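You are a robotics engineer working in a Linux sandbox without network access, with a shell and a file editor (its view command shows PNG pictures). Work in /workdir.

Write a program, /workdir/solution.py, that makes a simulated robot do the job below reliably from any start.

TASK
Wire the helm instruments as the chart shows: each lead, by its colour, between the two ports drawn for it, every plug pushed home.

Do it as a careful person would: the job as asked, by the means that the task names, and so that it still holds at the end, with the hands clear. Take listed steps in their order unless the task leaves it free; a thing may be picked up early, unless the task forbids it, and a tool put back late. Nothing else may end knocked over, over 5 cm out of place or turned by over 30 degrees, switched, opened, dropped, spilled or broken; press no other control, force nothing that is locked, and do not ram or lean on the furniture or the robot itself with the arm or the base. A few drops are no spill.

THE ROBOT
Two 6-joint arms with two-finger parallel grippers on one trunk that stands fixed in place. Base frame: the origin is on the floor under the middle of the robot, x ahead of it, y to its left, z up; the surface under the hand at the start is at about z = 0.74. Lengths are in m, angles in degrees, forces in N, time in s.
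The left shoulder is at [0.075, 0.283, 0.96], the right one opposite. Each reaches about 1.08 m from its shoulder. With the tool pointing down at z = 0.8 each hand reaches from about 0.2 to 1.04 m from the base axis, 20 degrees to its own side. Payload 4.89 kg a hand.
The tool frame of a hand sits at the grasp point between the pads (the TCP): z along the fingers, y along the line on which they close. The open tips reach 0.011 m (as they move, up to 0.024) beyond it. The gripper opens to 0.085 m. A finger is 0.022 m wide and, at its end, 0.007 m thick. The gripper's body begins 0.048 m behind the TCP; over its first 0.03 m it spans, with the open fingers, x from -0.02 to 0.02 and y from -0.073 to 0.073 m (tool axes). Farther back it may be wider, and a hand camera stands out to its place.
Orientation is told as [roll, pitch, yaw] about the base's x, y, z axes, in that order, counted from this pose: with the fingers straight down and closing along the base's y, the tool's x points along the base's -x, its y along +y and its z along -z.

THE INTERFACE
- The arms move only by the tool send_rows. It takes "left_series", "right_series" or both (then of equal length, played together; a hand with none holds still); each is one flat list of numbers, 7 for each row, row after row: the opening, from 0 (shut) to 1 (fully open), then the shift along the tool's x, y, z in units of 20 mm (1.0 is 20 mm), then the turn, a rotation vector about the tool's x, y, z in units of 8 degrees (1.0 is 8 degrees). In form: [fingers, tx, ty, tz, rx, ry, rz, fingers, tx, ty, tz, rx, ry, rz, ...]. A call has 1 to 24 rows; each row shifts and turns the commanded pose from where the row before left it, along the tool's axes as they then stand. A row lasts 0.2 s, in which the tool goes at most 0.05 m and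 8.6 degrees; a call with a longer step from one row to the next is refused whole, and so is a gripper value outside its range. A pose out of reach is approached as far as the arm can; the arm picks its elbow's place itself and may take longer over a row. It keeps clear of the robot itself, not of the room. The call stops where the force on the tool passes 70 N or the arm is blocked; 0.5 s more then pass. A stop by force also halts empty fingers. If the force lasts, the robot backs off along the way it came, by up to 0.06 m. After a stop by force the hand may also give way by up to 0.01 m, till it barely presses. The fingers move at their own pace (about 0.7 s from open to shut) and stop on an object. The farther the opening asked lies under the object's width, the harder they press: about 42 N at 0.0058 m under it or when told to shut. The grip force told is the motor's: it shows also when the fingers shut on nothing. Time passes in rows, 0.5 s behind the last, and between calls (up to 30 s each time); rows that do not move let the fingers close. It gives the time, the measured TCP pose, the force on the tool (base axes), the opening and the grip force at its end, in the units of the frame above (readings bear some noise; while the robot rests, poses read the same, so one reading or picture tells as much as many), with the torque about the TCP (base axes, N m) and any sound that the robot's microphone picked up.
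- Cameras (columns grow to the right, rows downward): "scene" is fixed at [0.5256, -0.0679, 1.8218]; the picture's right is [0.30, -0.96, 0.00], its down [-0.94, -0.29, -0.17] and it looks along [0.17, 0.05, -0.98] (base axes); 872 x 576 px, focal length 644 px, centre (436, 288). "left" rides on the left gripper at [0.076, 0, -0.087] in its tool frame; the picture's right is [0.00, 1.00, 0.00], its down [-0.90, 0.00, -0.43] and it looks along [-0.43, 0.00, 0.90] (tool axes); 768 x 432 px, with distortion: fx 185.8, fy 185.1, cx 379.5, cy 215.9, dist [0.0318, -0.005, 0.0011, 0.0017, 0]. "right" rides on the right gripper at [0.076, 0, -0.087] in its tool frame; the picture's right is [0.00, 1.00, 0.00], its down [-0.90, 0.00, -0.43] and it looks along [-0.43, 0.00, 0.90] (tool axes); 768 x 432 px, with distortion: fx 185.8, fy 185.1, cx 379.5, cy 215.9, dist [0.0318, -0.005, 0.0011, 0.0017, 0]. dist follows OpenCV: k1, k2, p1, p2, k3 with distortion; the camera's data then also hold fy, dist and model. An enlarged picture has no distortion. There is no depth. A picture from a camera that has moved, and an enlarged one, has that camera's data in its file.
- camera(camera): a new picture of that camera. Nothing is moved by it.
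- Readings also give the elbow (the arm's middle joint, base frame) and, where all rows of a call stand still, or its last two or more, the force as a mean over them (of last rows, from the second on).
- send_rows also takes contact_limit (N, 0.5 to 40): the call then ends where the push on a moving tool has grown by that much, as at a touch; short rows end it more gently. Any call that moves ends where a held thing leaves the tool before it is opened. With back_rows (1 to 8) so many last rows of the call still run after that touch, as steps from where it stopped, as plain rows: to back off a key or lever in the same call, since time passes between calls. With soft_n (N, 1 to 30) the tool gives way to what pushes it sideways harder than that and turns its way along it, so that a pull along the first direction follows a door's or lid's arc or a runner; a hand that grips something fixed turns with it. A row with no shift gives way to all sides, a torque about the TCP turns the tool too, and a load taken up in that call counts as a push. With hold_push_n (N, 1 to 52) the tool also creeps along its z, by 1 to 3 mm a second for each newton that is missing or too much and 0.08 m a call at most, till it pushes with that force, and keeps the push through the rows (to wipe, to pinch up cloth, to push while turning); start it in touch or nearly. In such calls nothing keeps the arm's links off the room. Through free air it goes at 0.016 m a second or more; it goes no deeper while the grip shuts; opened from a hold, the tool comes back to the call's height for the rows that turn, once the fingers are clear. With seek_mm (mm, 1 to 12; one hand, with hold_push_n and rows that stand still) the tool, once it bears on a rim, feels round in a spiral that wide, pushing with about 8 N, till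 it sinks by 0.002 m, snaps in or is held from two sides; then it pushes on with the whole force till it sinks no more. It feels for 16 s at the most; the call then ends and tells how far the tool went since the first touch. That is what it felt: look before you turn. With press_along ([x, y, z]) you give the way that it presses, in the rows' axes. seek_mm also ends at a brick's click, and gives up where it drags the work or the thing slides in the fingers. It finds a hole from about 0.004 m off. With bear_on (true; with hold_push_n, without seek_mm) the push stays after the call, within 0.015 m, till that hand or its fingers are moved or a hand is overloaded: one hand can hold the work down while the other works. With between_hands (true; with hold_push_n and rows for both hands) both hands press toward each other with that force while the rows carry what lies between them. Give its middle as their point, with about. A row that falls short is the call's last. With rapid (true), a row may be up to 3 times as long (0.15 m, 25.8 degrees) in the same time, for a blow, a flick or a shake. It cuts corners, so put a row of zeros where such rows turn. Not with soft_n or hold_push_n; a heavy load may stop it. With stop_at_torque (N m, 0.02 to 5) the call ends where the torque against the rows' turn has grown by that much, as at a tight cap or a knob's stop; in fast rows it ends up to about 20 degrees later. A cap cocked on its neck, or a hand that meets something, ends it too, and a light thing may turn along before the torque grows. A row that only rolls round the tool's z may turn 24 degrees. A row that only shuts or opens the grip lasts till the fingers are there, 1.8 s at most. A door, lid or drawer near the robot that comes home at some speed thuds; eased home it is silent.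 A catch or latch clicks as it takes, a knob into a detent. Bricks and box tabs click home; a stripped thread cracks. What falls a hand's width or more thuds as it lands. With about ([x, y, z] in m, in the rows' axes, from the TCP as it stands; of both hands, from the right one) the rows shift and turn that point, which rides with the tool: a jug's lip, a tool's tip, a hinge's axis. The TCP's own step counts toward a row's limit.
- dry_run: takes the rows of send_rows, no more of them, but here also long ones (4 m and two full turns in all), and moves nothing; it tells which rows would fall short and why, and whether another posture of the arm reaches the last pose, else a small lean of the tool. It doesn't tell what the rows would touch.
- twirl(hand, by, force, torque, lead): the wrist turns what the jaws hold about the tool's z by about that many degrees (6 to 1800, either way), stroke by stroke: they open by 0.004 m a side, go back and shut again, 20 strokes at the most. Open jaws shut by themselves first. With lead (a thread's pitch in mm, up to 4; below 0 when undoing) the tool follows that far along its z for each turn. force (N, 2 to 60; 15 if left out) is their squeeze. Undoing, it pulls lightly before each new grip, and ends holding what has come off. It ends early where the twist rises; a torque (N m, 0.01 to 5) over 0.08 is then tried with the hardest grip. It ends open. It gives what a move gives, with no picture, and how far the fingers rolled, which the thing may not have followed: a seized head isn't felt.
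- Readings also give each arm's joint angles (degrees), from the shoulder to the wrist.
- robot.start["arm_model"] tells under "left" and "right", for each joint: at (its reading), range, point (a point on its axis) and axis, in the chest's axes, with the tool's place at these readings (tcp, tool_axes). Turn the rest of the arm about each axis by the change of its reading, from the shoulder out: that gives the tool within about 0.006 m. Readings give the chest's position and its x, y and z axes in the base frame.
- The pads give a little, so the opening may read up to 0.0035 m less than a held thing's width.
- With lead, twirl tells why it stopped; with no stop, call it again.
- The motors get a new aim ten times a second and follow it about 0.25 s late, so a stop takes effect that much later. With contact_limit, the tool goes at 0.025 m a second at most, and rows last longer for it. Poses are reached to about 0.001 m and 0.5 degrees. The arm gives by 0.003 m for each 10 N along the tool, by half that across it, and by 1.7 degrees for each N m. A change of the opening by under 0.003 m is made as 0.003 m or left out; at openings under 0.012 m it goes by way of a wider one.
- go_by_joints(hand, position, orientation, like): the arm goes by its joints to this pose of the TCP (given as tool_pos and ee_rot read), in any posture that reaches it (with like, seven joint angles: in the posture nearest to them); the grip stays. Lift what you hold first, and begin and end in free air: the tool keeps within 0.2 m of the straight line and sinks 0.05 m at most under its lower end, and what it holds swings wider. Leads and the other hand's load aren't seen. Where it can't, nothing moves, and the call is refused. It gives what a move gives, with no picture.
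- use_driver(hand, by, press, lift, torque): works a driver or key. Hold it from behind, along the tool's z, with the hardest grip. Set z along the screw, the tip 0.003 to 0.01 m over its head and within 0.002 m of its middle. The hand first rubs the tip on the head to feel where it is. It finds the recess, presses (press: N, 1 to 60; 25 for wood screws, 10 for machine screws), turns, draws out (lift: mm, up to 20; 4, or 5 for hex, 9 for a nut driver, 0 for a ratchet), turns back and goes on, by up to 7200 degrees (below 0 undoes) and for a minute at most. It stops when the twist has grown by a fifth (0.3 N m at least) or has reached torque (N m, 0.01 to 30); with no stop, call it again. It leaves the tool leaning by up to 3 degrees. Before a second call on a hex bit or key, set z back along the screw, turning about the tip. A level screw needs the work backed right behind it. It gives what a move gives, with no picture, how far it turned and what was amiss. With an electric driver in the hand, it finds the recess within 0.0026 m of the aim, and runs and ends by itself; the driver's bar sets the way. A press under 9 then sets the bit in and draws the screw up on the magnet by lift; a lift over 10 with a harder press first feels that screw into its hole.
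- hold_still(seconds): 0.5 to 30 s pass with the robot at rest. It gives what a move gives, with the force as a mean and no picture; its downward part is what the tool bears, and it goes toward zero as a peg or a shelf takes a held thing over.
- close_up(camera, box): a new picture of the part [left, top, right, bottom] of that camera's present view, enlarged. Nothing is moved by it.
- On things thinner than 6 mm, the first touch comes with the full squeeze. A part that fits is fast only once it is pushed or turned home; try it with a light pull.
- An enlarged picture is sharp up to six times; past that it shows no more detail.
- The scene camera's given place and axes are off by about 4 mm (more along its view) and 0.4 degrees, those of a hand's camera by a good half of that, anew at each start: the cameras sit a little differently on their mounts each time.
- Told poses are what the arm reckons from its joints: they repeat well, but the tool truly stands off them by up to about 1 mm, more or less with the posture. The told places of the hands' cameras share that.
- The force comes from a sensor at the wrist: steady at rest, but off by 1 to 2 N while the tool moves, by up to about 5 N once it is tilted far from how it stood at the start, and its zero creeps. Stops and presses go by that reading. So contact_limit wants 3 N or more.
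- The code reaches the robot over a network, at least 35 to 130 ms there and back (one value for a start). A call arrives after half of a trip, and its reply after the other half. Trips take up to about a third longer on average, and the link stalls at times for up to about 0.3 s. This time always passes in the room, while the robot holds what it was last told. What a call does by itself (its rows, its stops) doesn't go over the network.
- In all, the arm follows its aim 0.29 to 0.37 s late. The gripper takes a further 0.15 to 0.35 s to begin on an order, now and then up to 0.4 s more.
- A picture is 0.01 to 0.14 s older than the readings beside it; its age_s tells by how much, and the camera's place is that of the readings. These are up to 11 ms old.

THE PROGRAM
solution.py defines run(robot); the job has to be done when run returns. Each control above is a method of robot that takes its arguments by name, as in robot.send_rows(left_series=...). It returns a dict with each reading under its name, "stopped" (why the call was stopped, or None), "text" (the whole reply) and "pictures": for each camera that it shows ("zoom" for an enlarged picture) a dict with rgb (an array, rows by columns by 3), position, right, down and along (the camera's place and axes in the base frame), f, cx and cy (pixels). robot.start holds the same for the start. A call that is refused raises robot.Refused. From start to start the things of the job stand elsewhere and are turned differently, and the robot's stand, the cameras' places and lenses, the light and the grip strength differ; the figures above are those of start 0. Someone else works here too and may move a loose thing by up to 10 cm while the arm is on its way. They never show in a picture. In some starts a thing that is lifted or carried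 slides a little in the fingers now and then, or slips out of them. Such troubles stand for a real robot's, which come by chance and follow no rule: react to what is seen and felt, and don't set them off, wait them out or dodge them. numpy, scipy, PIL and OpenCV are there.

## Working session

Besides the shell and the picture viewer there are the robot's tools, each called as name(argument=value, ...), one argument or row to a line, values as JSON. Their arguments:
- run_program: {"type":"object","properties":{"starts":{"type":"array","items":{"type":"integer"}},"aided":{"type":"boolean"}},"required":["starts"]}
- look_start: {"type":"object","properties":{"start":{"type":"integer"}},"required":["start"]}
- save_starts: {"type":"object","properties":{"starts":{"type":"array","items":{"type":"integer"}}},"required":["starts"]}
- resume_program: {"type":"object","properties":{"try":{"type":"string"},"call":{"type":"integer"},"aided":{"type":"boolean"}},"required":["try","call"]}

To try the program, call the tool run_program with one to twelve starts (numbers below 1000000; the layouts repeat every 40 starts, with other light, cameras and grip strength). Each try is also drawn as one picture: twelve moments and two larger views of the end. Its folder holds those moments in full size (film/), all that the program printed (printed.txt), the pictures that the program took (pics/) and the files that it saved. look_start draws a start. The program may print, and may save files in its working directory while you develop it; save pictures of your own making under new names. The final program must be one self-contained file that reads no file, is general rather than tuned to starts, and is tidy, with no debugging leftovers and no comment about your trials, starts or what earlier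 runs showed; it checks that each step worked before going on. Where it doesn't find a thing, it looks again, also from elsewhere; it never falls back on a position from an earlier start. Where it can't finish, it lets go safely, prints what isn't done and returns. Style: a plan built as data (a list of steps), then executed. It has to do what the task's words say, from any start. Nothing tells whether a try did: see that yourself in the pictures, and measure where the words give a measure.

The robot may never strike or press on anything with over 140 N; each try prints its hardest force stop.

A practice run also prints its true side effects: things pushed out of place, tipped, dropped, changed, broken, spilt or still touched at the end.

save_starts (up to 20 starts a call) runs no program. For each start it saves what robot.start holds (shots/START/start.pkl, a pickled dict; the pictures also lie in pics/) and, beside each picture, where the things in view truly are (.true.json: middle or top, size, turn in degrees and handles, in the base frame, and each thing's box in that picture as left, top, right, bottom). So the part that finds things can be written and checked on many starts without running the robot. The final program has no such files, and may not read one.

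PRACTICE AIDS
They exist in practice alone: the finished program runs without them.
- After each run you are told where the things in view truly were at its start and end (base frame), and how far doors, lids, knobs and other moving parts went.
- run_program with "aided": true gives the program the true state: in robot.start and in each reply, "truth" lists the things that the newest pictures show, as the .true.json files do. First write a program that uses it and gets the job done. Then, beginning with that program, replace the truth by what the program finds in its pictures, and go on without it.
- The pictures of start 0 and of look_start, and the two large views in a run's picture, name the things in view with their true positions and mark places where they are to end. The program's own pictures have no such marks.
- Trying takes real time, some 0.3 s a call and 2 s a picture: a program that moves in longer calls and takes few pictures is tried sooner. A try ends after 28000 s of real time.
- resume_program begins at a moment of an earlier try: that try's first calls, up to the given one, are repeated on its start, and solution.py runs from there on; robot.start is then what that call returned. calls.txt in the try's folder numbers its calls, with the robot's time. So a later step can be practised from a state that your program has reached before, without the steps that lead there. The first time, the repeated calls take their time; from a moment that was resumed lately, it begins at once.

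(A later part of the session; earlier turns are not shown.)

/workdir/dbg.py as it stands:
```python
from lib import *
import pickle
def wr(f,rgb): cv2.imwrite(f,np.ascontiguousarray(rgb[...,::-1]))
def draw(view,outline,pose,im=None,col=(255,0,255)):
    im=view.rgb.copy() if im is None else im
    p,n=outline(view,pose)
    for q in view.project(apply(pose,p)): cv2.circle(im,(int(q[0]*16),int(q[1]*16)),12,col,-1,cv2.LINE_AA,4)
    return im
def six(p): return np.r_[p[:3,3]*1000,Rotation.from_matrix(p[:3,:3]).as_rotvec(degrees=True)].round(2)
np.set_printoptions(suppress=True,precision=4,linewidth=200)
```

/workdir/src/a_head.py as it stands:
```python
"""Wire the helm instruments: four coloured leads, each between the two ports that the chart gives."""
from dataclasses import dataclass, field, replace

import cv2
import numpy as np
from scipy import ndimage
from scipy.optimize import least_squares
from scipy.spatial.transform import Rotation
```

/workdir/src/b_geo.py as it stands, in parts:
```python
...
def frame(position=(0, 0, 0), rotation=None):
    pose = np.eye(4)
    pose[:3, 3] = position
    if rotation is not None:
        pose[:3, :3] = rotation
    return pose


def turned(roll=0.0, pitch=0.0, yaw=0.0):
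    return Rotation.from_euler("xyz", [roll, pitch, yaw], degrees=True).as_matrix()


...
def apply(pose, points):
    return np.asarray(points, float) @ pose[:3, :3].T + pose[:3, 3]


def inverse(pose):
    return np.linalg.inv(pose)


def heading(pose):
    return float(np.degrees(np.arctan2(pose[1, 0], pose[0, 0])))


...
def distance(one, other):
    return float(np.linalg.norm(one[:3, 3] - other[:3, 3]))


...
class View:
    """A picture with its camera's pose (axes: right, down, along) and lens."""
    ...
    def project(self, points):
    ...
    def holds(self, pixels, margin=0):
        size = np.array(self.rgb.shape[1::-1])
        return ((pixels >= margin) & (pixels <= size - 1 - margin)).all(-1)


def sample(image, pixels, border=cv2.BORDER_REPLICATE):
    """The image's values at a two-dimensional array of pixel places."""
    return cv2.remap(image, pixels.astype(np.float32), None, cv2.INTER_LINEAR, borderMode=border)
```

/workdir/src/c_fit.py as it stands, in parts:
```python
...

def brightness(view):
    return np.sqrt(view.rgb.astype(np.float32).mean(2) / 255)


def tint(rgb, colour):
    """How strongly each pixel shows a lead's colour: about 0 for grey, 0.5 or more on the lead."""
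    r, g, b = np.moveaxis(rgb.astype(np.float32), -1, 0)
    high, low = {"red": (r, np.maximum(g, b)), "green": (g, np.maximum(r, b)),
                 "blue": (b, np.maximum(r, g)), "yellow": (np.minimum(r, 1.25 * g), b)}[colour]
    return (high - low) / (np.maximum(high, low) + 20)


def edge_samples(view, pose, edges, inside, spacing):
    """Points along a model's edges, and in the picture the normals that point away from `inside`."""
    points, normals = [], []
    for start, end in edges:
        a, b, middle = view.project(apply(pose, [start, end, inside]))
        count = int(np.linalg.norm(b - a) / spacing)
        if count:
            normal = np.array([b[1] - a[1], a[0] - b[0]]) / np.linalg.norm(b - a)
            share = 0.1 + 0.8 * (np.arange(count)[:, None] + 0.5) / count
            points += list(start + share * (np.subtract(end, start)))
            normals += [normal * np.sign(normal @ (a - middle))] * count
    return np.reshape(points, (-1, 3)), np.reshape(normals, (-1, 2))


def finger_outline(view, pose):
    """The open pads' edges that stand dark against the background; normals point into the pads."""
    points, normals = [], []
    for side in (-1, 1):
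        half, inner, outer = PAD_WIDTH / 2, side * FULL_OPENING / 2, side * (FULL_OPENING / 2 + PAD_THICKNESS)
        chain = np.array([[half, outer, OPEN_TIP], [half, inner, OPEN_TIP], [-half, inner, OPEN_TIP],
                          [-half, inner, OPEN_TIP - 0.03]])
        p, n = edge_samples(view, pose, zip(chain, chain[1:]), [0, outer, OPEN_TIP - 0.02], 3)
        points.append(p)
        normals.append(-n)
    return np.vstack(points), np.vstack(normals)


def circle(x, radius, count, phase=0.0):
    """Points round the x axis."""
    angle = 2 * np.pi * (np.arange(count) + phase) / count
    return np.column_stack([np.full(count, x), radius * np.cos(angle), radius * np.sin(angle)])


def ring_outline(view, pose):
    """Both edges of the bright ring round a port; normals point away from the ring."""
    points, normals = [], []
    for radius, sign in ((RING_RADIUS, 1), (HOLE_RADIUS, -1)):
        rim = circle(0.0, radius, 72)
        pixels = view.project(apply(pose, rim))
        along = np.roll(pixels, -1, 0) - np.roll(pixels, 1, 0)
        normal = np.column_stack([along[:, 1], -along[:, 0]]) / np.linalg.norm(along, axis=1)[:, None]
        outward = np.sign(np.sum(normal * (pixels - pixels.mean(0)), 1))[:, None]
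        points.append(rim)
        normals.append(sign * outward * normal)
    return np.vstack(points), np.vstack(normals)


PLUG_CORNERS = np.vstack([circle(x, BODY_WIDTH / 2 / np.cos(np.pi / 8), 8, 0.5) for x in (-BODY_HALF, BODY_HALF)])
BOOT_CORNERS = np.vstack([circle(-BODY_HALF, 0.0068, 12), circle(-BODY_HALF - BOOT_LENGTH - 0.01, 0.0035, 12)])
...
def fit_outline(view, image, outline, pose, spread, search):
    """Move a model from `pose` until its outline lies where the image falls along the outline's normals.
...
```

```bash
cd /workdir; cat > src/a_const.py <<'E'
# The chart: each lead's colour and the two ports drawn for it.
CHART = {
    "red": ("SUPPLY 12 V", "PLOTTER POWER"),
    "yellow": ("AERIAL GPS", "PLOTTER GPS"),
    "blue": ("SOUNDER DEPTH", "PLOTTER DEPTH"),
    "green": ("RADIO DATA", "PLOTTER DATA"),
}

# The board's frame: origin on the row of ports, x into the instruments, y to the left, z up. Lengths in m.
PORTS = {
    "SUPPLY 12 V": 0.344, "SUPPLY 24 V": 0.294, "RADIO SPEAKER": 0.204, "RADIO DATA": 0.143,
    "PLOTTER GPS": 0.051, "PLOTTER POWER": -0.002, "PLOTTER DEPTH": -0.056, "PLOTTER DATA": -0.110,
    "SOUNDER PROBE": -0.197, "SOUNDER DEPTH": -0.253, "AERIAL GPS": -0.344,
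}
MAT_LEVEL, TOP_LEVEL = -0.045, 0.065
MAT_DEPTH, MAT_HALF = 0.245, 0.37
PORTS_OVER_TABLE = 0.057
RING_RADIUS, HOLE_RADIUS, HOLE_PROUD = 0.0115, 0.00495, 0.00045

# A plug's frame: origin in the middle of its eight-sided body, x toward the pin.
BODY_RADIUS, BODY_HALF, PIN_LENGTH, BOOT_LENGTH = 0.008, 0.0147, 0.011, 0.012

# The robot.
TABLE_HEIGHT = 0.74
FULL_OPENING = 0.085
PAD_WIDTH, PAD_THICKNESS = 0.0216, 0.007
OPEN_TIP, SHUT_TIP = 0.0106, 0.0238

E
python3 - <<'E'
s=open('src/c_fit.py').read()
old=s[s.index("        half, inner, outer ="):s.index("        points.append(p)\n")]
new='''        half, inner, outer = PAD_WIDTH / 2, side * FULL_OPENING / 2, side * (FULL_OPENING / 2 + PAD_THICKNESS)
        edges = np.array([[[half, outer, OPEN_TIP], [half, inner + side * 0.001, OPEN_TIP]],
                          [[half - 0.003, inner, OPEN_TIP], [0.003 - half, inner, OPEN_TIP]],
                          [[-half, inner, OPEN_TIP - 0.003], [-half, inner, OPEN_TIP - 0.03]]])
        p, n = edge_samples(view, pose, edges, [0, outer, OPEN_TIP - 0.02], 3)
'''
s=s.replace(old,new)
s=s.replace('''    for radius, sign in ((RING_RADIUS, 1), (HOLE_RADIUS, -1)):
        rim = circle(0.0, radius, 72)''','''    for x, radius, sign in ((0.0, RING_RADIUS, 1), (-HOLE_PROUD, HOLE_RADIUS, -1)):
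        rim = circle(x, radius, 72)''')
s=s.replace("BODY_WIDTH / 2 / np.cos(np.pi / 8)","BODY_RADIUS")
old=s[s.index("def brightness"):s.index("def edge_samples")]
new='''def brightness(view):
    grey = view.rgb.astype(np.float32).mean(2)
    return grey / (np.percentile(grey, 90) + 10)


def colour_parts(rgb, colour):
    """The channels in which a lead of this colour is bright, and those in which it is dark."""
    r, g, b = np.moveaxis(rgb.astype(np.float32), -1, 0)
    return {"red": (r, np.maximum(g, b)), "green": (g, np.maximum(r, b)), "blue": (b, np.maximum(r, g)),
            "yellow": (np.minimum(r, 1.25 * g), b + np.maximum(0, 2 * r - 2.6 * g))}[colour]


def tint(rgb, colour):
    """How purely each pixel shows a lead's colour, in light or shade: about 0 for grey, over 0.4 on the lead."""
    high, low = colour_parts(rgb, colour)
    return (high - low) / (np.maximum(high, low) + 20)


def colour_image(view, colour):
    """A lead's colour in a form that keeps blurred edges in their place."""
    high, low = colour_parts(view.rgb, colour)
    return (high - low) / (ndimage.uniform_filter(ndimage.maximum_filter(high - low, 25), 25).clip(0) + 25)


'''
s=s.replace(old,new)
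open('src/c_fit.py','w').write(s)
E
cat > src/d_find.py <<'E'
# ---------------------------------------------------------------- finding the board and the plugs

RING_SAMPLES = np.vstack([circle(0.0, radius, count) for radius, count in
                          ((0.0015, 6), (0.007, 10), (0.0095, 12), (0.0138, 14))])
RING_PATTERN = np.r_[np.zeros(6), np.ones(22), np.zeros(14)] - 22 / 42
PORT_PLACES = np.array([[0.0, y, 0.0] for y in PORTS.values()])


def ring_match(view, grey, centres):
    """How much the picture looks like a port's ring at each place of a two-dimensional array of places: 0 to 1."""
    pixels = view.project(centres[..., None, :] + RING_SAMPLES)
    values = sample(grey, pixels.reshape(len(centres), -1, 2)).reshape(pixels.shape[:-1])
    values = values - values.mean(-1, keepdims=True)
    match = values @ RING_PATTERN / np.linalg.norm(RING_PATTERN) / np.sqrt(np.sum(values ** 2, -1) + 0.04)
    return np.clip(match, 0, 1) * view.holds(pixels).all(-1)


def locate_board(views, near=None):
    """The board's pose from the row of rings, and how well each ring shows. With `near`, it looks only close to that."""
    greys = [brightness(view) for view in views]

    def matches(centres):
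        return np.max([ring_match(view, grey, centres) for view, grey in zip(views, greys)], 0)

    def placed(value):
        return frame(value[:3] / 1000, turned(yaw=value[3] / 6))

    step = 0.003
    if near is None:
        middle, reach, yaws = np.array([0.8, 0.0, TABLE_HEIGHT + PORTS_OVER_TABLE]), 0.25, np.arange(-20, 20.1, 0.5)
    else:
        middle, reach, yaws = near[:3, 3], 0.02, heading(near) + np.arange(-3, 3.1, 0.5)
    inner, rim_x, rim_y = int(reach / step), int(0.14 / step), int(0.36 / step)
    xs, ys = np.arange(-inner - rim_x, inner + rim_x + 1), np.arange(-inner - rim_y, inner + rim_y + 1)
    scores = np.vstack([matches(middle + step * np.stack(np.broadcast_arrays(part[:, None], ys, 0), -1))
                        for part in np.array_split(xs, 12)])
    scores = ndimage.maximum_filter(scores, 2) ** 2
    best, start = -1.0, None
    for yaw in yaws:
        offsets = np.rint(PORT_PLACES @ turned(yaw=yaw).T / step).astype(int)[:, :2] + [rim_x, rim_y]
        total = sum(scores[i:i + 2 * inner + 1, j:j + 2 * inner + 1] for i, j in offsets if 0 <= i <= 2 * rim_x)
        if np.max(total) > best:
            i, j = np.unravel_index(total.argmax(), total.shape)
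            best, start = total.max(), np.r_[1000 * (middle + step * np.array([i - inner, j - inner, 0])), 6 * yaw]
    fit = minimize(lambda value: -np.sum(matches(apply(placed(value), PORT_PLACES)[None]) ** 2), start,
                   method="Nelder-Mead", options={"initial_simplex": start + np.vstack([np.zeros(4), 2 * np.eye(4)]),
                                                  "xatol": 0.1, "fatol": 1e-3})
    return placed(fit.x), matches(apply(placed(fit.x), PORT_PLACES)[None])[0]


@dataclass
class Map:
    """A picture laid flat on a level plane in front of the instruments, with its colours balanced on the mat."""
    board: np.ndarray
    places: np.ndarray
    rgb: np.ndarray
    seen: np.ndarray
    STEP = 0.0015

    @classmethod
    def of(cls, view, board, level):
        xs, ys = np.arange(-0.42, 0.0, cls.STEP), np.arange(-0.52, 0.52, cls.STEP)
        places = np.stack(np.broadcast_arrays(xs[:, None], ys, level), -1)
        pixels = view.project(apply(board, places))
        rgb, seen = sample(view.rgb, pixels).astype(np.float32), view.holds(pixels)
        mat = rgb[seen & (places[..., 0] > -MAT_DEPTH) & (np.abs(places[..., 1]) < MAT_HALF)]
        if len(mat) > 2000:
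            white = np.median(mat[mat.sum(1) >= np.median(mat.sum(1))], 0) + 1
            rgb *= np.clip(white.mean() / white, 0.75, 1.33)
        return cls(board, places, rgb * seen[..., None], seen)

    def values(self, image, places):
        """The image's values at a two-dimensional array of places (board x, y)."""
        return sample(image, (places - self.places[0, 0, :2])[..., ::-1] / self.STEP, cv2.BORDER_CONSTANT)


def find_plugs(view, board, colour):
    """The plugs of a colour that lie in this picture, as (score, pose), the most convincing first."""
    level = MAT_LEVEL + BODY_RADIUS
    flat = Map.of(view, board, level)
    shade = tint(flat.rgb, colour)
    light = flat.rgb.max(2)
    core = ndimage.gaussian_filter(cv2.erode(shade, cv2.getStructuringElement(cv2.MORPH_ELLIPSE, (7, 7))), 2.5)
    peaks = np.argwhere((core == ndimage.maximum_filter(core, 15)) & (core > 0.2))
    peaks = sorted(peaks, key=lambda peak: -core[tuple(peak)])[:30]
    angles = np.radians(np.arange(0, 360, 6))
    offsets = np.stack(np.meshgrid(*[np.arange(-0.009, 0.0091, 0.0015)] * 2), -1).reshape(-1, 2)
    along = np.repeat(np.column_stack([np.cos(angles), np.sin(angles)]), len(offsets), 0)
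    across, offsets = along[:, ::-1] * [-1, 1], np.tile(offsets, (len(angles), 1))
    found = []
    for peak in peaks:
        middles = flat.places[tuple(peak)][:2] + offsets

        def at(image, xs, ys):
            x, y = np.array([(x, y) for x in xs for y in ys]).T / 1000
            return flat.values(image, middles[:, None] + x[:, None] * along[:, None] + y[:, None] * across[:, None])

        inside = at(shade, (-12, -6, 0, 6, 12), (-4.5, 0, 4.5))
        body = (inside.mean(1) + np.sort(inside, 1)[:, :4].mean(1)) / 2
        beside = np.maximum(at(shade, (-10, 0, 10), (-15,)).mean(1), at(shade, (-10, 0, 10), (15,)).mean(1))
        ends = np.maximum(at(shade, (-24, -21), (0,)).min(1), at(shade, (22, 26), (0,)).min(1))
        cord = at(shade, (-32,), (-2, 0, 2)).max(1) - at(shade, (32,), (-2, 0, 2)).max(1)
        boot = 1 - at(light, (-24, -21), (0,)).min(1) / (at(light, (-6, 6), (0,)).mean(1) + 10)
        score = body - 0.5 * beside.clip(0) - 0.5 * ends.clip(0) + 0.3 * cord + 0.3 * boot.clip(0)
        k = int(np.argmax(np.where(body > 0.25, score, -1)))
        yaw = np.degrees(np.arctan2(along[k, 1], along[k, 0]))
        if body[k] > 0.25:
            found.append((float(score[k]), board @ frame([*middles[k], level], turned(yaw=yaw))))
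    plugs = []
    for score, pose in sorted(found, key=lambda item: -item[0]):
        if score > PLUG_SCORE and all(distance(pose, other) > 0.02 for _, other in plugs):
            plugs.append((score, pose))
    return plugs


E
sed -i 's/import least_squares$/import least_squares, minimize/' src/a_head.py; echo "PLUG_SCORE = 0.2" >> src/a_const.py
cat src/a_head.py src/a_const.py src/b_geo.py src/c_fit.py src/d_find.py > lib.py
cat > t1.py <<'E'
from dbg import *
import glob,json,time
offs=[]
for f in sorted(glob.glob('runs/007*/log.pkl')):
    s=int(f.split('start')[1].split('/')[0]); L=pickle.load(open(f,'rb')); views=[]
    T=[t for c in('scene','left','right') for t in json.load(open(f'shots/{s}/pics/000_{c}.true.json'))['things'] if 'plug' in t['name']]
    for l in L:
        v=View.of(l[2]); tool=frame(*l[3]); v.pose=frame(apply(tool,[0.076,0,-0.087]),v.pose[:3,:3])
        if l[0]=='fingers':
            q,sc=fit_outline(v,brightness(v),finger_outline,tool,[.003,.003,.003,.1,.1,.1],0.009); corr=inverse(q)@tool; fs=(six(corr)[:3],round(sc,2))
        if l[0]=='survey':
            v.pose=tool@corr@inverse(tool)@v.pose; views.append(v); print('  ',l[1],*fs,end='')
    t=time.time(); B,m=locate_board(views); print('\n',s,six(B),m.round(2),round(time.time()-t,1))
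    o=[]
    for P in PORT_PLACES:
        dy=np.arange(-8,8.1,0.25)/1000; C=apply(B,P+dy[:,None]*[0,1,0])[None]
        r=[(x.max(),dy[x.argmax()]) for x in (ring_match(v,brightness(v),C)[0] for v in views)]
        o.append(max(r)[1]*1000 if max(r)[0]>0.7 else np.nan)
    offs.append(o)
    for c in CHART:
        tr=np.unique([t['centre'] for t in T if t['name'].startswith(c)],axis=0); good=[];bad=[]
        for v in views:
            for sc,p in find_plugs(v,B,c):
                d=np.linalg.norm(tr[:,:2]-p[:2,3],axis=1).min()
                (good if d<0.015 else bad).append((round(sc,2),round(d*1000),round(heading(p))))
        print('    ',c,good,'BAD',[b[0] for b in bad][:3])
print(np.nanmedian(offs,0))
E
python3 t1.py
```

```text
   left [ 0.39 -0.16 -0.47] 0.59   right [-2.11 -0.55 -2.54] 0.78
 0 [841.27  11.64 795.06   0.     0.    -0.71] [0.86 0.96 0.72 0.92 0.85 0.39 0.92 0.93 0.97 0.95 0.85] 0.9
     red [(0.92, 1, 83), (0.99, 10, 89), (0.96, 2, -91)] BAD [0.34, 0.33, 0.32]
     yellow [(0.85, 3, 89), (0.84, 1, -91), (1.0, 13, 89), (0.94, 1, -91)] BAD [0.48, 0.48, 0.44]
     blue [(0.68, 7, -91), (0.68, 0, 83), (0.75, 9, 89), (0.71, 4, -85)] BAD []
     green [(0.72, 1, 89), (0.63, 4, -85), (0.72, 15, 89), (0.66, 3, -91)] BAD []
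   left [-1.5  -2.38  1.98] 0.92   right [ 1.25 -0.77  2.7 ] 0.89
 15 [890.32 -31.39 795.87   0.     0.     0.04] [0.93 0.98 0.84 0.96 0.08 0.02 0.93 0.93 0.96 0.95 0.86] 0.9
     red [(0.93, 2, 84), (0.97, 6, 90), (0.9, 6, -84)] BAD [0.29, 0.25, 0.21]
     yellow [(0.88, 5, 90), (0.99, 8, 84), (0.89, 3, -84)] BAD [0.48, 0.41, 0.4]
     blue [(0.67, 1, 84), (0.6, 7, -90), (0.66, 4, 84), (0.63, 3, -84)] BAD []
     green [(0.62, 3, 90), (0.59, 5, -84), (0.63, 6, 84), (0.55, 2, -84)] BAD []
   left [-0.56 -0.6   1.27] 0.89   right [1.8  1.05 0.02] 0.86
 2 [885.73 -99.49 798.58   0.     0.     0.98] [0.89 0.93 0.7  0.82 0.97 0.97 0.97 0.97 0.98 0.96 0.94] 0.9
     red [(0.96, 1, 85), (0.93, 2, 85), (0.89, 2, -89)] BAD [0.29, 0.23, 0.23]
     yellow [(0.91, 2, 91), (0.79, 4, -89), (0.97, 4, 85), (0.78, 1, -83)] BAD [0.58, 0.44, 0.25]
     blue [(0.69, 1, 85), (0.67, 9, -89), (0.65, 3, 85), (0.61, 2, -83)] BAD []
     green [(0.62, 4, -83), (0.62, 3, 91), (0.58, 4, 85), (0.5, 1, -83)] BAD []
   left [-2.1   0.69 -1.54] 0.9   right [-1.12 -0.68 -1.55] 0.68
 24 [884.85  88.15 794.06   0.     0.     0.55] [0.88 0.95 0.76 0.89 0.96 0.94 0.03 0.08 0.98 0.96 0.93] 1.0
     red [(0.82, 2, 91), (0.64, 8, -89), (0.96, 7, 91), (0.94, 0, -89)] BAD [0.22, 0.29]
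     yellow [(0.89, 2, 91), (0.85, 5, -89), (1.05, 2, -89), (0.91, 4, 91)] BAD [0.47, 0.33, 0.21]
     blue [(0.69, 2, 91), (0.63, 10, -83), (0.74, 1, -83), (0.72, 2, 91)] BAD []
     green [(0.64, 3, 91), (0.61, 7, -77), (0.73, 4, 85), (0.69, 1, -83)] BAD []
   left [-3.46  2.96 -1.71] 0.58   right [-0.48  1.87 -1.01] 0.84
 32 [796.24 -86.42 797.1    0.     0.     1.38] [0.89 0.93 0.47 0.91 0.91 0.92 0.92 0.94 0.96 0.26 0.9 ] 0.9
     red [(1.02, 3, 85), (1.02, 6, 91), (0.98, 4, -89)] BAD [0.26, 0.31, 0.25]
     yellow [(1.01, 1, 85), (1.07, 7, 91), (0.99, 2, -89)] BAD [0.55, 0.49, 0.48]
     blue [(0.74, 1, 85), (0.76, 4, 85), (0.73, 3, -83)] BAD []
     green [(0.63, 1, 91), (0.69, 5, 85), (0.63, 2, -83)] BAD []
   left [-0.1  -0.33 -2.7 ] 0.78   right [ 4.3  -1.3   0.44] 0.62
 37 [844.23  98.44 796.97   0.     0.    -0.56] [0.86 0.74 0.76 0.97 0.94 0.96 0.91 0.8  0.98 0.95 0.92] 0.9
     red [(0.95, 1, 83), (0.76, 7, -91), (0.97, 1, -91)] BAD [0.33, 0.26, 0.25]
     yellow [(0.95, 1, 89), (0.89, 6, -91), (1.0, 2, -91)] BAD [0.52, 0.43, 0.28]
     blue [(0.68, 8, -91), (0.68, 2, 89), (0.71, 0, -85), (0.7, 1, 89)] BAD []
     green [(0.65, 2, 89), (0.63, 7, -85), (0.69, 1, 89), (0.6, 3, -91)] BAD []
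   left [ 1.26 -0.5   2.45] 0.76   right [ 0.64 -2.27  2.24] 0.92
 7 [734.83  83.16 796.69   0.     0.     0.22] [0.89 0.92 0.53 0.86 0.87 0.9  0.91 0.94 0.96 0.95 0.88] 1.0
     red [(0.98, 4, 84), (0.98, 1, -96)] BAD [0.31, 0.26, 0.26]
     yellow [(0.71, 3, 84), (0.7, 4, -90), (0.73, 2, -90)] BAD [0.47, 0.45, 0.42]
     blue [(0.74, 2, 84), (0.69, 7, -90), (0.77, 3, -90)] BAD []
     green [(0.71, 3, 84), (0.68, 3, -84), (0.74, 0, -90)] BAD []
   left [-0.72 -1.72 -2.48] 0.9   right [ 0.9   0.55 -1.46] 0.9
 9 [740.28 -47.97 797.76   0.     0.     0.52] [0.91 0.92 0.94 0.94 0.93 0.94 0.94 0.94 0.9  0.93 0.94] 0.9
     red [(1.07, 2, 85), (1.07, 4, -89)] BAD [0.27, 0.34, 0.2]
     yellow [(0.99, 2, 85), (1.09, 3, -89)] BAD [0.54, 0.38, 0.35]
     blue [(0.76, 1, 85), (0.79, 4, 85), (0.75, 5, -83)] BAD []
     green [(0.63, 0, 85), (0.73, 6, 85), (0.66, 3, -89)] BAD []
[ 0.125 -0.375  3.75  -1.25  -0.25  -0.5   -1.    -1.    -0.25  -0.25   1.   ]
```

```bash
cd /workdir && ls -la . src runs && cat src/a_head.py src/a_const.py src/b_geo.py
```

```text
.:
total 88
drwxr-xr-x  8 agent agent  4096 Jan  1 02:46 .
drwxr-xr-x 22 root  root   4096 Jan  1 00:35 ..
-rw-r--r--  1 agent agent  2250 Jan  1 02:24 base.py
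-rw-r--r--  1 agent agent  1776 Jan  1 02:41 calib.py
-rw-r--r--  1 agent agent  2488 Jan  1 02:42 calib2.py
-rw-r--r--  1 agent agent   510 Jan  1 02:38 dbg.py
-rw-r--r--  1 agent agent  1335 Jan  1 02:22 geo.py
-rw-r--r--  1 agent agent 17329 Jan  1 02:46 lib.py
-rw-r--r--  1 agent agent   632 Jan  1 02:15 mont.py
drwxr-xr-x  2 agent agent  4096 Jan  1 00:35 pics
-rw-r--r--  1 agent agent  1382 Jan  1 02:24 rings0.py
drwxr-xr-x 14 agent agent  4096 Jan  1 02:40 runs
drwxr-xr-x 42 agent agent  4096 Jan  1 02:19 shots
-rw-r--r--  1 agent agent  3501 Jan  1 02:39 solution.py
drwxr-xr-x  2 agent agent  4096 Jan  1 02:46 src
drwxr-xr-x  3 agent agent  4096 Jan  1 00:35 start0
-rw-r--r--  1 agent agent  1560 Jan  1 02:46 t1.py
drwxr-xr-x  2 agent agent  4096 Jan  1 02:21 tmp

runs:
total 56
drwxr-xr-x 14 agent agent 4096 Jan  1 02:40 .
drwxr-xr-x  8 agent agent 4096 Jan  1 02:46 ..
drwxr-xr-x  4 agent agent 4096 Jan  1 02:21 003_start0
drwxr-xr-x  4 agent agent 4096 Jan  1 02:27 004_start0
drwxr-xr-x  4 agent agent 4096 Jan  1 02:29 005_start0
drwxr-xr-x  4 agent agent 4096 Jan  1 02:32 006_start0
drwxr-xr-x  4 agent agent 4096 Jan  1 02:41 007_start0
drwxr-xr-x  4 agent agent 4096 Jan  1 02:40 007_start15
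drwxr-xr-x  4 agent agent 4096 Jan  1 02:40 007_start2
drwxr-xr-x  4 agent agent 4096 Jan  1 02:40 007_start24
drwxr-xr-x  4 agent agent 4096 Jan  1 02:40 007_start32
drwxr-xr-x  4 agent agent 4096 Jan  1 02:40 007_start37
drwxr-xr-x  4 agent agent 4096 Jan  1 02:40 007_start7
drwxr-xr-x  4 agent agent 4096 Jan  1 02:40 007_start9

src:
total 36
drwxr-xr-x 2 agent agent 4096 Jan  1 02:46 .
drwxr-xr-x 8 agent agent 4096 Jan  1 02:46 ..
-rw-r--r-- 1 agent agent 1120 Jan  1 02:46 a_const.py
-rw-r--r-- 1 agent agent  307 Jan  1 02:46 a_head.py
-rw-r--r-- 1 agent agent 2723 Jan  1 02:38 b_geo.py
-rw-r--r-- 1 agent agent 6896 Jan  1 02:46 c_fit.py
-rw-r--r-- 1 agent agent 6283 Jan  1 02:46 d_find.py
"""Wire the helm instruments: four coloured leads, each between the two ports that the chart gives."""
from dataclasses import dataclass, field, replace

import cv2
import numpy as np
from scipy import ndimage
from scipy.optimize import least_squares, minimize
from scipy.spatial.transform import Rotation

# The chart: each lead's colour and the two ports drawn for it.
CHART = {
    "red": ("SUPPLY 12 V", "PLOTTER POWER"),
    "yellow": ("AERIAL GPS", "PLOTTER GPS"),
    "blue": ("SOUNDER DEPTH", "PLOTTER DEPTH"),
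    "green": ("RADIO DATA", "PLOTTER DATA"),
}

# The board's frame: origin on the row of ports, x into the instruments, y to the left, z up. Lengths in m.
PORTS = {
    "SUPPLY 12 V": 0.344, "SUPPLY 24 V": 0.294, "RADIO SPEAKER": 0.204, "RADIO DATA": 0.143,
    "PLOTTER GPS": 0.051, "PLOTTER POWER": -0.002, "PLOTTER DEPTH": -0.056, "PLOTTER DATA": -0.110,
    "SOUNDER PROBE": -0.197, "SOUNDER DEPTH": -0.253, "AERIAL GPS": -0.344,
}
MAT_LEVEL, TOP_LEVEL = -0.045, 0.065
MAT_DEPTH, MAT_HALF = 0.245, 0.37
PORTS_OVER_TABLE = 0.057
RING_RADIUS, HOLE_RADIUS, HOLE_PROUD = 0.0115, 0.00495, 0.00045

# A plug's frame: origin in the middle of its eight-sided body, x toward the pin.
BODY_RADIUS, BODY_HALF, PIN_LENGTH, BOOT_LENGTH = 0.008, 0.0147, 0.011, 0.012

# The robot.
TABLE_HEIGHT = 0.74
FULL_OPENING = 0.085
PAD_WIDTH, PAD_THICKNESS = 0.0216, 0.007
OPEN_TIP, SHUT_TIP = 0.0106, 0.0238

PLUG_SCORE = 0.2
# ---------------------------------------------------------------- geometry

UP = np.array([0.0, 0.0, 1.0])
FINGERS_DOWN = np.diag([-1.0, 1.0, -1.0])


def frame(position=(0, 0, 0), rotation=None):
    pose = np.eye(4)
    pose[:3, 3] = position
    if rotation is not None:
        pose[:3, :3] = rotation
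    return pose


def turned(roll=0.0, pitch=0.0, yaw=0.0):
    return Rotation.from_euler("xyz", [roll, pitch, yaw], degrees=True).as_matrix()


def nudge(six):
    """The pose for a shift (m) and a rotation vector (degrees)."""
    return frame(six[:3], Rotation.from_rotvec(six[3:], degrees=True).as_matrix())


def shifted(pose, by):
    return frame(by) @ pose


def apply(pose, points):
    return np.asarray(points, float) @ pose[:3, :3].T + pose[:3, 3]


def inverse(pose):
    return np.linalg.inv(pose)


def heading(pose):
    return float(np.degrees(np.arctan2(pose[1, 0], pose[0, 0])))


def wrapped(angle):
    return (angle + 180.0) % 360.0 - 180.0


def distance(one, other):
    return float(np.linalg.norm(one[:3, 3] - other[:3, 3]))


@dataclass
class View:
    """A picture with its camera's pose (axes: right, down, along) and lens."""
    rgb: np.ndarray
    pose: np.ndarray
    focal: np.ndarray
    centre: np.ndarray
    dist: np.ndarray

    @classmethod
    def of(cls, picture):
        axes = np.array([picture["right"], picture["down"], picture["along"]], float).T
        dist = picture.get("dist")
        return cls(np.asarray(picture["rgb"]), frame(picture["position"], Rotation.from_matrix(axes).as_matrix()),
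                   np.array([picture["f"], picture.get("fy", picture["f"])], float),
                   np.array([picture["cx"], picture["cy"]], float),
                   np.zeros(5) if dist is None else np.asarray(dist, float))

    def project(self, points):
        local = apply(inverse(self.pose), points)
        depth = np.maximum(local[..., 2], 1e-6)
        x, y = local[..., 0] / depth, local[..., 1] / depth
        k1, k2, p1, p2, k3 = self.dist
        r2 = np.minimum(x * x + y * y, 7.0)
        k = 1 + r2 * (k1 + r2 * (k2 + r2 * k3))
        x, y = np.clip(x, -9, 9), np.clip(y, -9, 9)
        bent = [x * k + 2 * p1 * x * y + p2 * (r2 + 2 * x * x), y * k + p1 * (r2 + 2 * y * y) + 2 * p2 * x * y]
        return np.stack(bent, -1) * self.focal + self.centre

    def holds(self, pixels, margin=0):
        size = np.array(self.rgb.shape[1::-1])
        return ((pixels >= margin) & (pixels <= size - 1 - margin)).all(-1)


def sample(image, pixels, border=cv2.BORDER_REPLICATE):
    """The image's values at a two-dimensional array of pixel places."""
    return cv2.remap(image, pixels.astype(np.float32), None, cv2.INTER_LINEAR, borderMode=border)
```

```bash
cd /workdir && cat src/c_fit.py src/d_find.py
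```

```text
# ---------------------------------------------------------------- fitting outlines to pictures

def brightness(view):
    grey = view.rgb.astype(np.float32).mean(2)
    return grey / (np.percentile(grey, 90) + 10)


def colour_parts(rgb, colour):
    """The channels in which a lead of this colour is bright, and those in which it is dark."""
    r, g, b = np.moveaxis(rgb.astype(np.float32), -1, 0)
    return {"red": (r, np.maximum(g, b)), "green": (g, np.maximum(r, b)), "blue": (b, np.maximum(r, g)),
            "yellow": (np.minimum(r, 1.25 * g), b + np.maximum(0, 2 * r - 2.6 * g))}[colour]


def tint(rgb, colour):
    """How purely each pixel shows a lead's colour, in light or shade: about 0 for grey, over 0.4 on the lead."""
    high, low = colour_parts(rgb, colour)
    return (high - low) / (np.maximum(high, low) + 20)


def colour_image(view, colour):
    """A lead's colour in a form that keeps blurred edges in their place."""
    high, low = colour_parts(view.rgb, colour)
    return (high - low) / (ndimage.uniform_filter(ndimage.maximum_filter(high - low, 25), 25).clip(0) + 25)


def edge_samples(view, pose, edges, inside, spacing):
    """Points along a model's edges, and in the picture the normals that point away from `inside`."""
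    points, normals = [], []
    for start, end in edges:
        a, b, middle = view.project(apply(pose, [start, end, inside]))
        count = int(np.linalg.norm(b - a) / spacing)
        if count:
            normal = np.array([b[1] - a[1], a[0] - b[0]]) / np.linalg.norm(b - a)
            share = 0.1 + 0.8 * (np.arange(count)[:, None] + 0.5) / count
            points += list(start + share * (np.subtract(end, start)))
            normals += [normal * np.sign(normal @ (a - middle))] * count
    return np.reshape(points, (-1, 3)), np.reshape(normals, (-1, 2))


def finger_outline(view, pose):
    """The open pads' edges that stand dark against the background; normals point into the pads."""
    points, normals = [], []
    for side in (-1, 1):
        half, inner, outer = PAD_WIDTH / 2, side * FULL_OPENING / 2, side * (FULL_OPENING / 2 + PAD_THICKNESS)
        edges = np.array([[[half, outer, OPEN_TIP], [half, inner + side * 0.001, OPEN_TIP]],
                          [[half - 0.003, inner, OPEN_TIP], [0.003 - half, inner, OPEN_TIP]],
                          [[-half, inner, OPEN_TIP - 0.003], [-half, inner, OPEN_TIP - 0.03]]])
        p, n = edge_samples(view, pose, edges, [0, outer, OPEN_TIP - 0.02], 3)
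        points.append(p)
        normals.append(-n)
    return np.vstack(points), np.vstack(normals)


def circle(x, radius, count, phase=0.0):
    """Points round the x axis."""
    angle = 2 * np.pi * (np.arange(count) + phase) / count
    return np.column_stack([np.full(count, x), radius * np.cos(angle), radius * np.sin(angle)])


def ring_outline(view, pose):
    """Both edges of the bright ring round a port; normals point away from the ring."""
    points, normals = [], []
    for x, radius, sign in ((0.0, RING_RADIUS, 1), (-HOLE_PROUD, HOLE_RADIUS, -1)):
        rim = circle(x, radius, 72)
        pixels = view.project(apply(pose, rim))
        along = np.roll(pixels, -1, 0) - np.roll(pixels, 1, 0)
        normal = np.column_stack([along[:, 1], -along[:, 0]]) / np.linalg.norm(along, axis=1)[:, None]
        outward = np.sign(np.sum(normal * (pixels - pixels.mean(0)), 1))[:, None]
        points.append(rim)
        normals.append(sign * outward * normal)
    return np.vstack(points), np.vstack(normals)


PLUG_CORNERS = np.vstack([circle(x, BODY_RADIUS, 8, 0.5) for x in (-BODY_HALF, BODY_HALF)])
BOOT_CORNERS = np.vstack([circle(-BODY_HALF, 0.0068, 12), circle(-BODY_HALF - BOOT_LENGTH - 0.01, 0.0035, 12)])


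def plug_outline(view, pose):
    """The silhouette of a plug's coloured body, but for the part behind its boot; normals point outward."""
    hull = cv2.convexHull(view.project(apply(pose, PLUG_CORNERS)).astype(np.float32), returnPoints=False)[:, 0]
    points, normals = edge_samples(view, pose, zip(PLUG_CORNERS[hull], PLUG_CORNERS[np.roll(hull, 1)]), np.zeros(3), 3)
    boot = cv2.convexHull(view.project(apply(pose, BOOT_CORNERS)).astype(np.float32))
    clear = [cv2.pointPolygonTest(boot, tuple(map(float, p)), False) < 0 for p in view.project(apply(pose, points))]
    return points[clear], normals[clear]


def falls(gradient, pixels, normals):
    """How steeply the image falls along each normal; pixels has one row of places for each normal."""
    slope = sample(gradient, pixels, cv2.BORDER_CONSTANT)
    return -np.sum(slope * normals[:, None], -1)


def fit_outline(view, image, outline, pose, spread, search):
    """Move a model from `pose` until its outline lies where the image falls along the outline's normals.

    spread: how far the six coordinates may be off (m, degrees, model axes); search: the same across the view (m).
    Returns the pose and the share of the outline that was found in the picture."""
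    def gradient(blur):
        return np.dstack([ndimage.gaussian_filter(image, blur, order=o) for o in ((0, 1), (1, 0))])

    points, normals = outline(view, pose)
    if len(points) < 12:
        return pose, 0.0
    pixels = view.project(apply(pose, points))
    pixel_size = apply(inverse(view.pose), apply(pose, points.mean(0)))[2] / view.focal[0]
    span = np.arange(-int(search / pixel_size / 2), int(search / pixel_size / 2) + 1) * 2.0
    shifts = np.stack(np.meshgrid(span, span), -1).reshape(-1, 2)
    coarse = gradient(3.0)
    support = np.concatenate([np.tanh(40 * falls(coarse, pixels[:, None] + part, normals)).mean(0)
                              for part in np.array_split(shifts, len(shifts) // 4000 + 1)])
    across = view.pose[:3, :2] @ shifts[support.argmax()] * pixel_size
    six = np.r_[pose[:3, :3].T @ across, 0, 0, 0]
    fine, spread = gradient(1.3), np.asarray(spread, float)
    for reach in (10, 6, 4, 3):
        points, normals = outline(view, pose @ nudge(six))
        if len(points) < 12:
            return pose, 0.0
        pixels = view.project(apply(pose @ nudge(six), points))
        steps = np.arange(-reach, reach + 0.01, 0.25)
        slopes = falls(fine, pixels[:, None] + steps[:, None] * normals[:, None], normals)
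        best = slopes.argmax(1)
        weight = np.clip(slopes.max(1) / 0.02, 0, 1) * (best > 0) * (best < len(steps) - 1)
        found = pixels + steps[best][:, None] * normals

        def misses(value):
            return np.sum((view.project(apply(pose @ nudge(value), points)) - found) * normals, 1)

        def residuals(value):
            miss, soft = misses(value), reach / 4
            return np.r_[weight * soft * np.sign(miss) * np.sqrt(np.log1p((miss / soft) ** 2)), 2 * value / spread]

        six = least_squares(residuals, six, x_scale=spread, max_nfev=25).x
    return pose @ nudge(six), float(np.mean((np.abs(misses(six)) < 1.8) & (weight > 0.4)))


# ---------------------------------------------------------------- finding the board and the plugs

RING_SAMPLES = np.vstack([circle(0.0, radius, count) for radius, count in
                          ((0.0015, 6), (0.007, 10), (0.0095, 12), (0.0138, 14))])
RING_PATTERN = np.r_[np.zeros(6), np.ones(22), np.zeros(14)] - 22 / 42
PORT_PLACES = np.array([[0.0, y, 0.0] for y in PORTS.values()])


def ring_match(view, grey, centres):
    """How much the picture looks like a port's ring at each place of a two-dimensional array of places: 0 to 1."""
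    pixels = view.project(centres[..., None, :] + RING_SAMPLES)
    values = sample(grey, pixels.reshape(len(centres), -1, 2)).reshape(pixels.shape[:-1])
    values = values - values.mean(-1, keepdims=True)
    match = values @ RING_PATTERN / np.linalg.norm(RING_PATTERN) / np.sqrt(np.sum(values ** 2, -1) + 0.04)
    return np.clip(match, 0, 1) * view.holds(pixels).all(-1)


def locate_board(views, near=None):
    """The board's pose from the row of rings, and how well each ring shows. With `near`, it looks only close to that."""
    greys = [brightness(view) for view in views]

    def matches(centres):
        return np.max([ring_match(view, grey, centres) for view, grey in zip(views, greys)], 0)

    def placed(value):
        return frame(value[:3] / 1000, turned(yaw=value[3] / 6))

    step = 0.003
    if near is None:
        middle, reach, yaws = np.array([0.8, 0.0, TABLE_HEIGHT + PORTS_OVER_TABLE]), 0.25, np.arange(-20, 20.1, 0.5)
    else:
        middle, reach, yaws = near[:3, 3], 0.02, heading(near) + np.arange(-3, 3.1, 0.5)
    inner, rim_x, rim_y = int(reach / step), int(0.14 / step), int(0.36 / step)
    xs, ys = np.arange(-inner - rim_x, inner + rim_x + 1), np.arange(-inner - rim_y, inner + rim_y + 1)
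    scores = np.vstack([matches(middle + step * np.stack(np.broadcast_arrays(part[:, None], ys, 0), -1))
                        for part in np.array_split(xs, 12)])
    scores = ndimage.maximum_filter(scores, 2) ** 2
    best, start = -1.0, None
    for yaw in yaws:
        offsets = np.rint(PORT_PLACES @ turned(yaw=yaw).T / step).astype(int)[:, :2] + [rim_x, rim_y]
        total = sum(scores[i:i + 2 * inner + 1, j:j + 2 * inner + 1] for i, j in offsets if 0 <= i <= 2 * rim_x)
        if np.max(total) > best:
            i, j = np.unravel_index(total.argmax(), total.shape)
            best, start = total.max(), np.r_[1000 * (middle + step * np.array([i - inner, j - inner, 0])), 6 * yaw]
    fit = minimize(lambda value: -np.sum(matches(apply(placed(value), PORT_PLACES)[None]) ** 2), start,
                   method="Nelder-Mead", options={"initial_simplex": start + np.vstack([np.zeros(4), 2 * np.eye(4)]),
                                                  "xatol": 0.1, "fatol": 1e-3})
    return placed(fit.x), matches(apply(placed(fit.x), PORT_PLACES)[None])[0]


@dataclass
class Map:
    """A picture laid flat on a level plane in front of the instruments, with its colours balanced on the mat."""
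    board: np.ndarray
    places: np.ndarray
    rgb: np.ndarray
    seen: np.ndarray
    STEP = 0.0015

    @classmethod
    def of(cls, view, board, level):
        xs, ys = np.arange(-0.42, 0.0, cls.STEP), np.arange(-0.52, 0.52, cls.STEP)
        places = np.stack(np.broadcast_arrays(xs[:, None], ys, level), -1)
        pixels = view.project(apply(board, places))
        rgb, seen = sample(view.rgb, pixels).astype(np.float32), view.holds(pixels)
        mat = rgb[seen & (places[..., 0] > -MAT_DEPTH) & (np.abs(places[..., 1]) < MAT_HALF)]
        if len(mat) > 2000:
            white = np.median(mat[mat.sum(1) >= np.median(mat.sum(1))], 0) + 1
            rgb *= np.clip(white.mean() / white, 0.75, 1.33)
        return cls(board, places, rgb * seen[..., None], seen)

    def values(self, image, places):
        """The image's values at a two-dimensional array of places (board x, y)."""
        return sample(image, (places - self.places[0, 0, :2])[..., ::-1] / self.STEP, cv2.BORDER_CONSTANT)


def find_plugs(view, board, colour):
    """The plugs of a colour that lie in this picture, as (score, pose), the most convincing first."""
    level = MAT_LEVEL + BODY_RADIUS
    flat = Map.of(view, board, level)
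    shade = tint(flat.rgb, colour)
    light = flat.rgb.max(2)
    core = ndimage.gaussian_filter(cv2.erode(shade, cv2.getStructuringElement(cv2.MORPH_ELLIPSE, (7, 7))), 2.5)
    peaks = np.argwhere((core == ndimage.maximum_filter(core, 15)) & (core > 0.2))
    peaks = sorted(peaks, key=lambda peak: -core[tuple(peak)])[:30]
    angles = np.radians(np.arange(0, 360, 6))
    offsets = np.stack(np.meshgrid(*[np.arange(-0.009, 0.0091, 0.0015)] * 2), -1).reshape(-1, 2)
    along = np.repeat(np.column_stack([np.cos(angles), np.sin(angles)]), len(offsets), 0)
    across, offsets = along[:, ::-1] * [-1, 1], np.tile(offsets, (len(angles), 1))
    found = []
    for peak in peaks:
        middles = flat.places[tuple(peak)][:2] + offsets

        def at(image, xs, ys):
            x, y = np.array([(x, y) for x in xs for y in ys]).T / 1000
            return flat.values(image, middles[:, None] + x[:, None] * along[:, None] + y[:, None] * across[:, None])

        inside = at(shade, (-12, -6, 0, 6, 12), (-4.5, 0, 4.5))
        body = (inside.mean(1) + np.sort(inside, 1)[:, :4].mean(1)) / 2
        beside = np.maximum(at(shade, (-10, 0, 10), (-15,)).mean(1), at(shade, (-10, 0, 10), (15,)).mean(1))
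        ends = np.maximum(at(shade, (-24, -21), (0,)).min(1), at(shade, (22, 26), (0,)).min(1))
        cord = at(shade, (-32,), (-2, 0, 2)).max(1) - at(shade, (32,), (-2, 0, 2)).max(1)
        boot = 1 - at(light, (-24, -21), (0,)).min(1) / (at(light, (-6, 6), (0,)).mean(1) + 10)
        score = body - 0.5 * beside.clip(0) - 0.5 * ends.clip(0) + 0.3 * cord + 0.3 * boot.clip(0)
        k = int(np.argmax(np.where(body > 0.25, score, -1)))
        yaw = np.degrees(np.arctan2(along[k, 1], along[k, 0]))
        if body[k] > 0.25:
            found.append((float(score[k]), board @ frame([*middles[k], level], turned(yaw=yaw))))
    plugs = []
    for score, pose in sorted(found, key=lambda item: -item[0]):
        if score > PLUG_SCORE and all(distance(pose, other) > 0.02 for _, other in plugs):
            plugs.append((score, pose))
    return plugs
```

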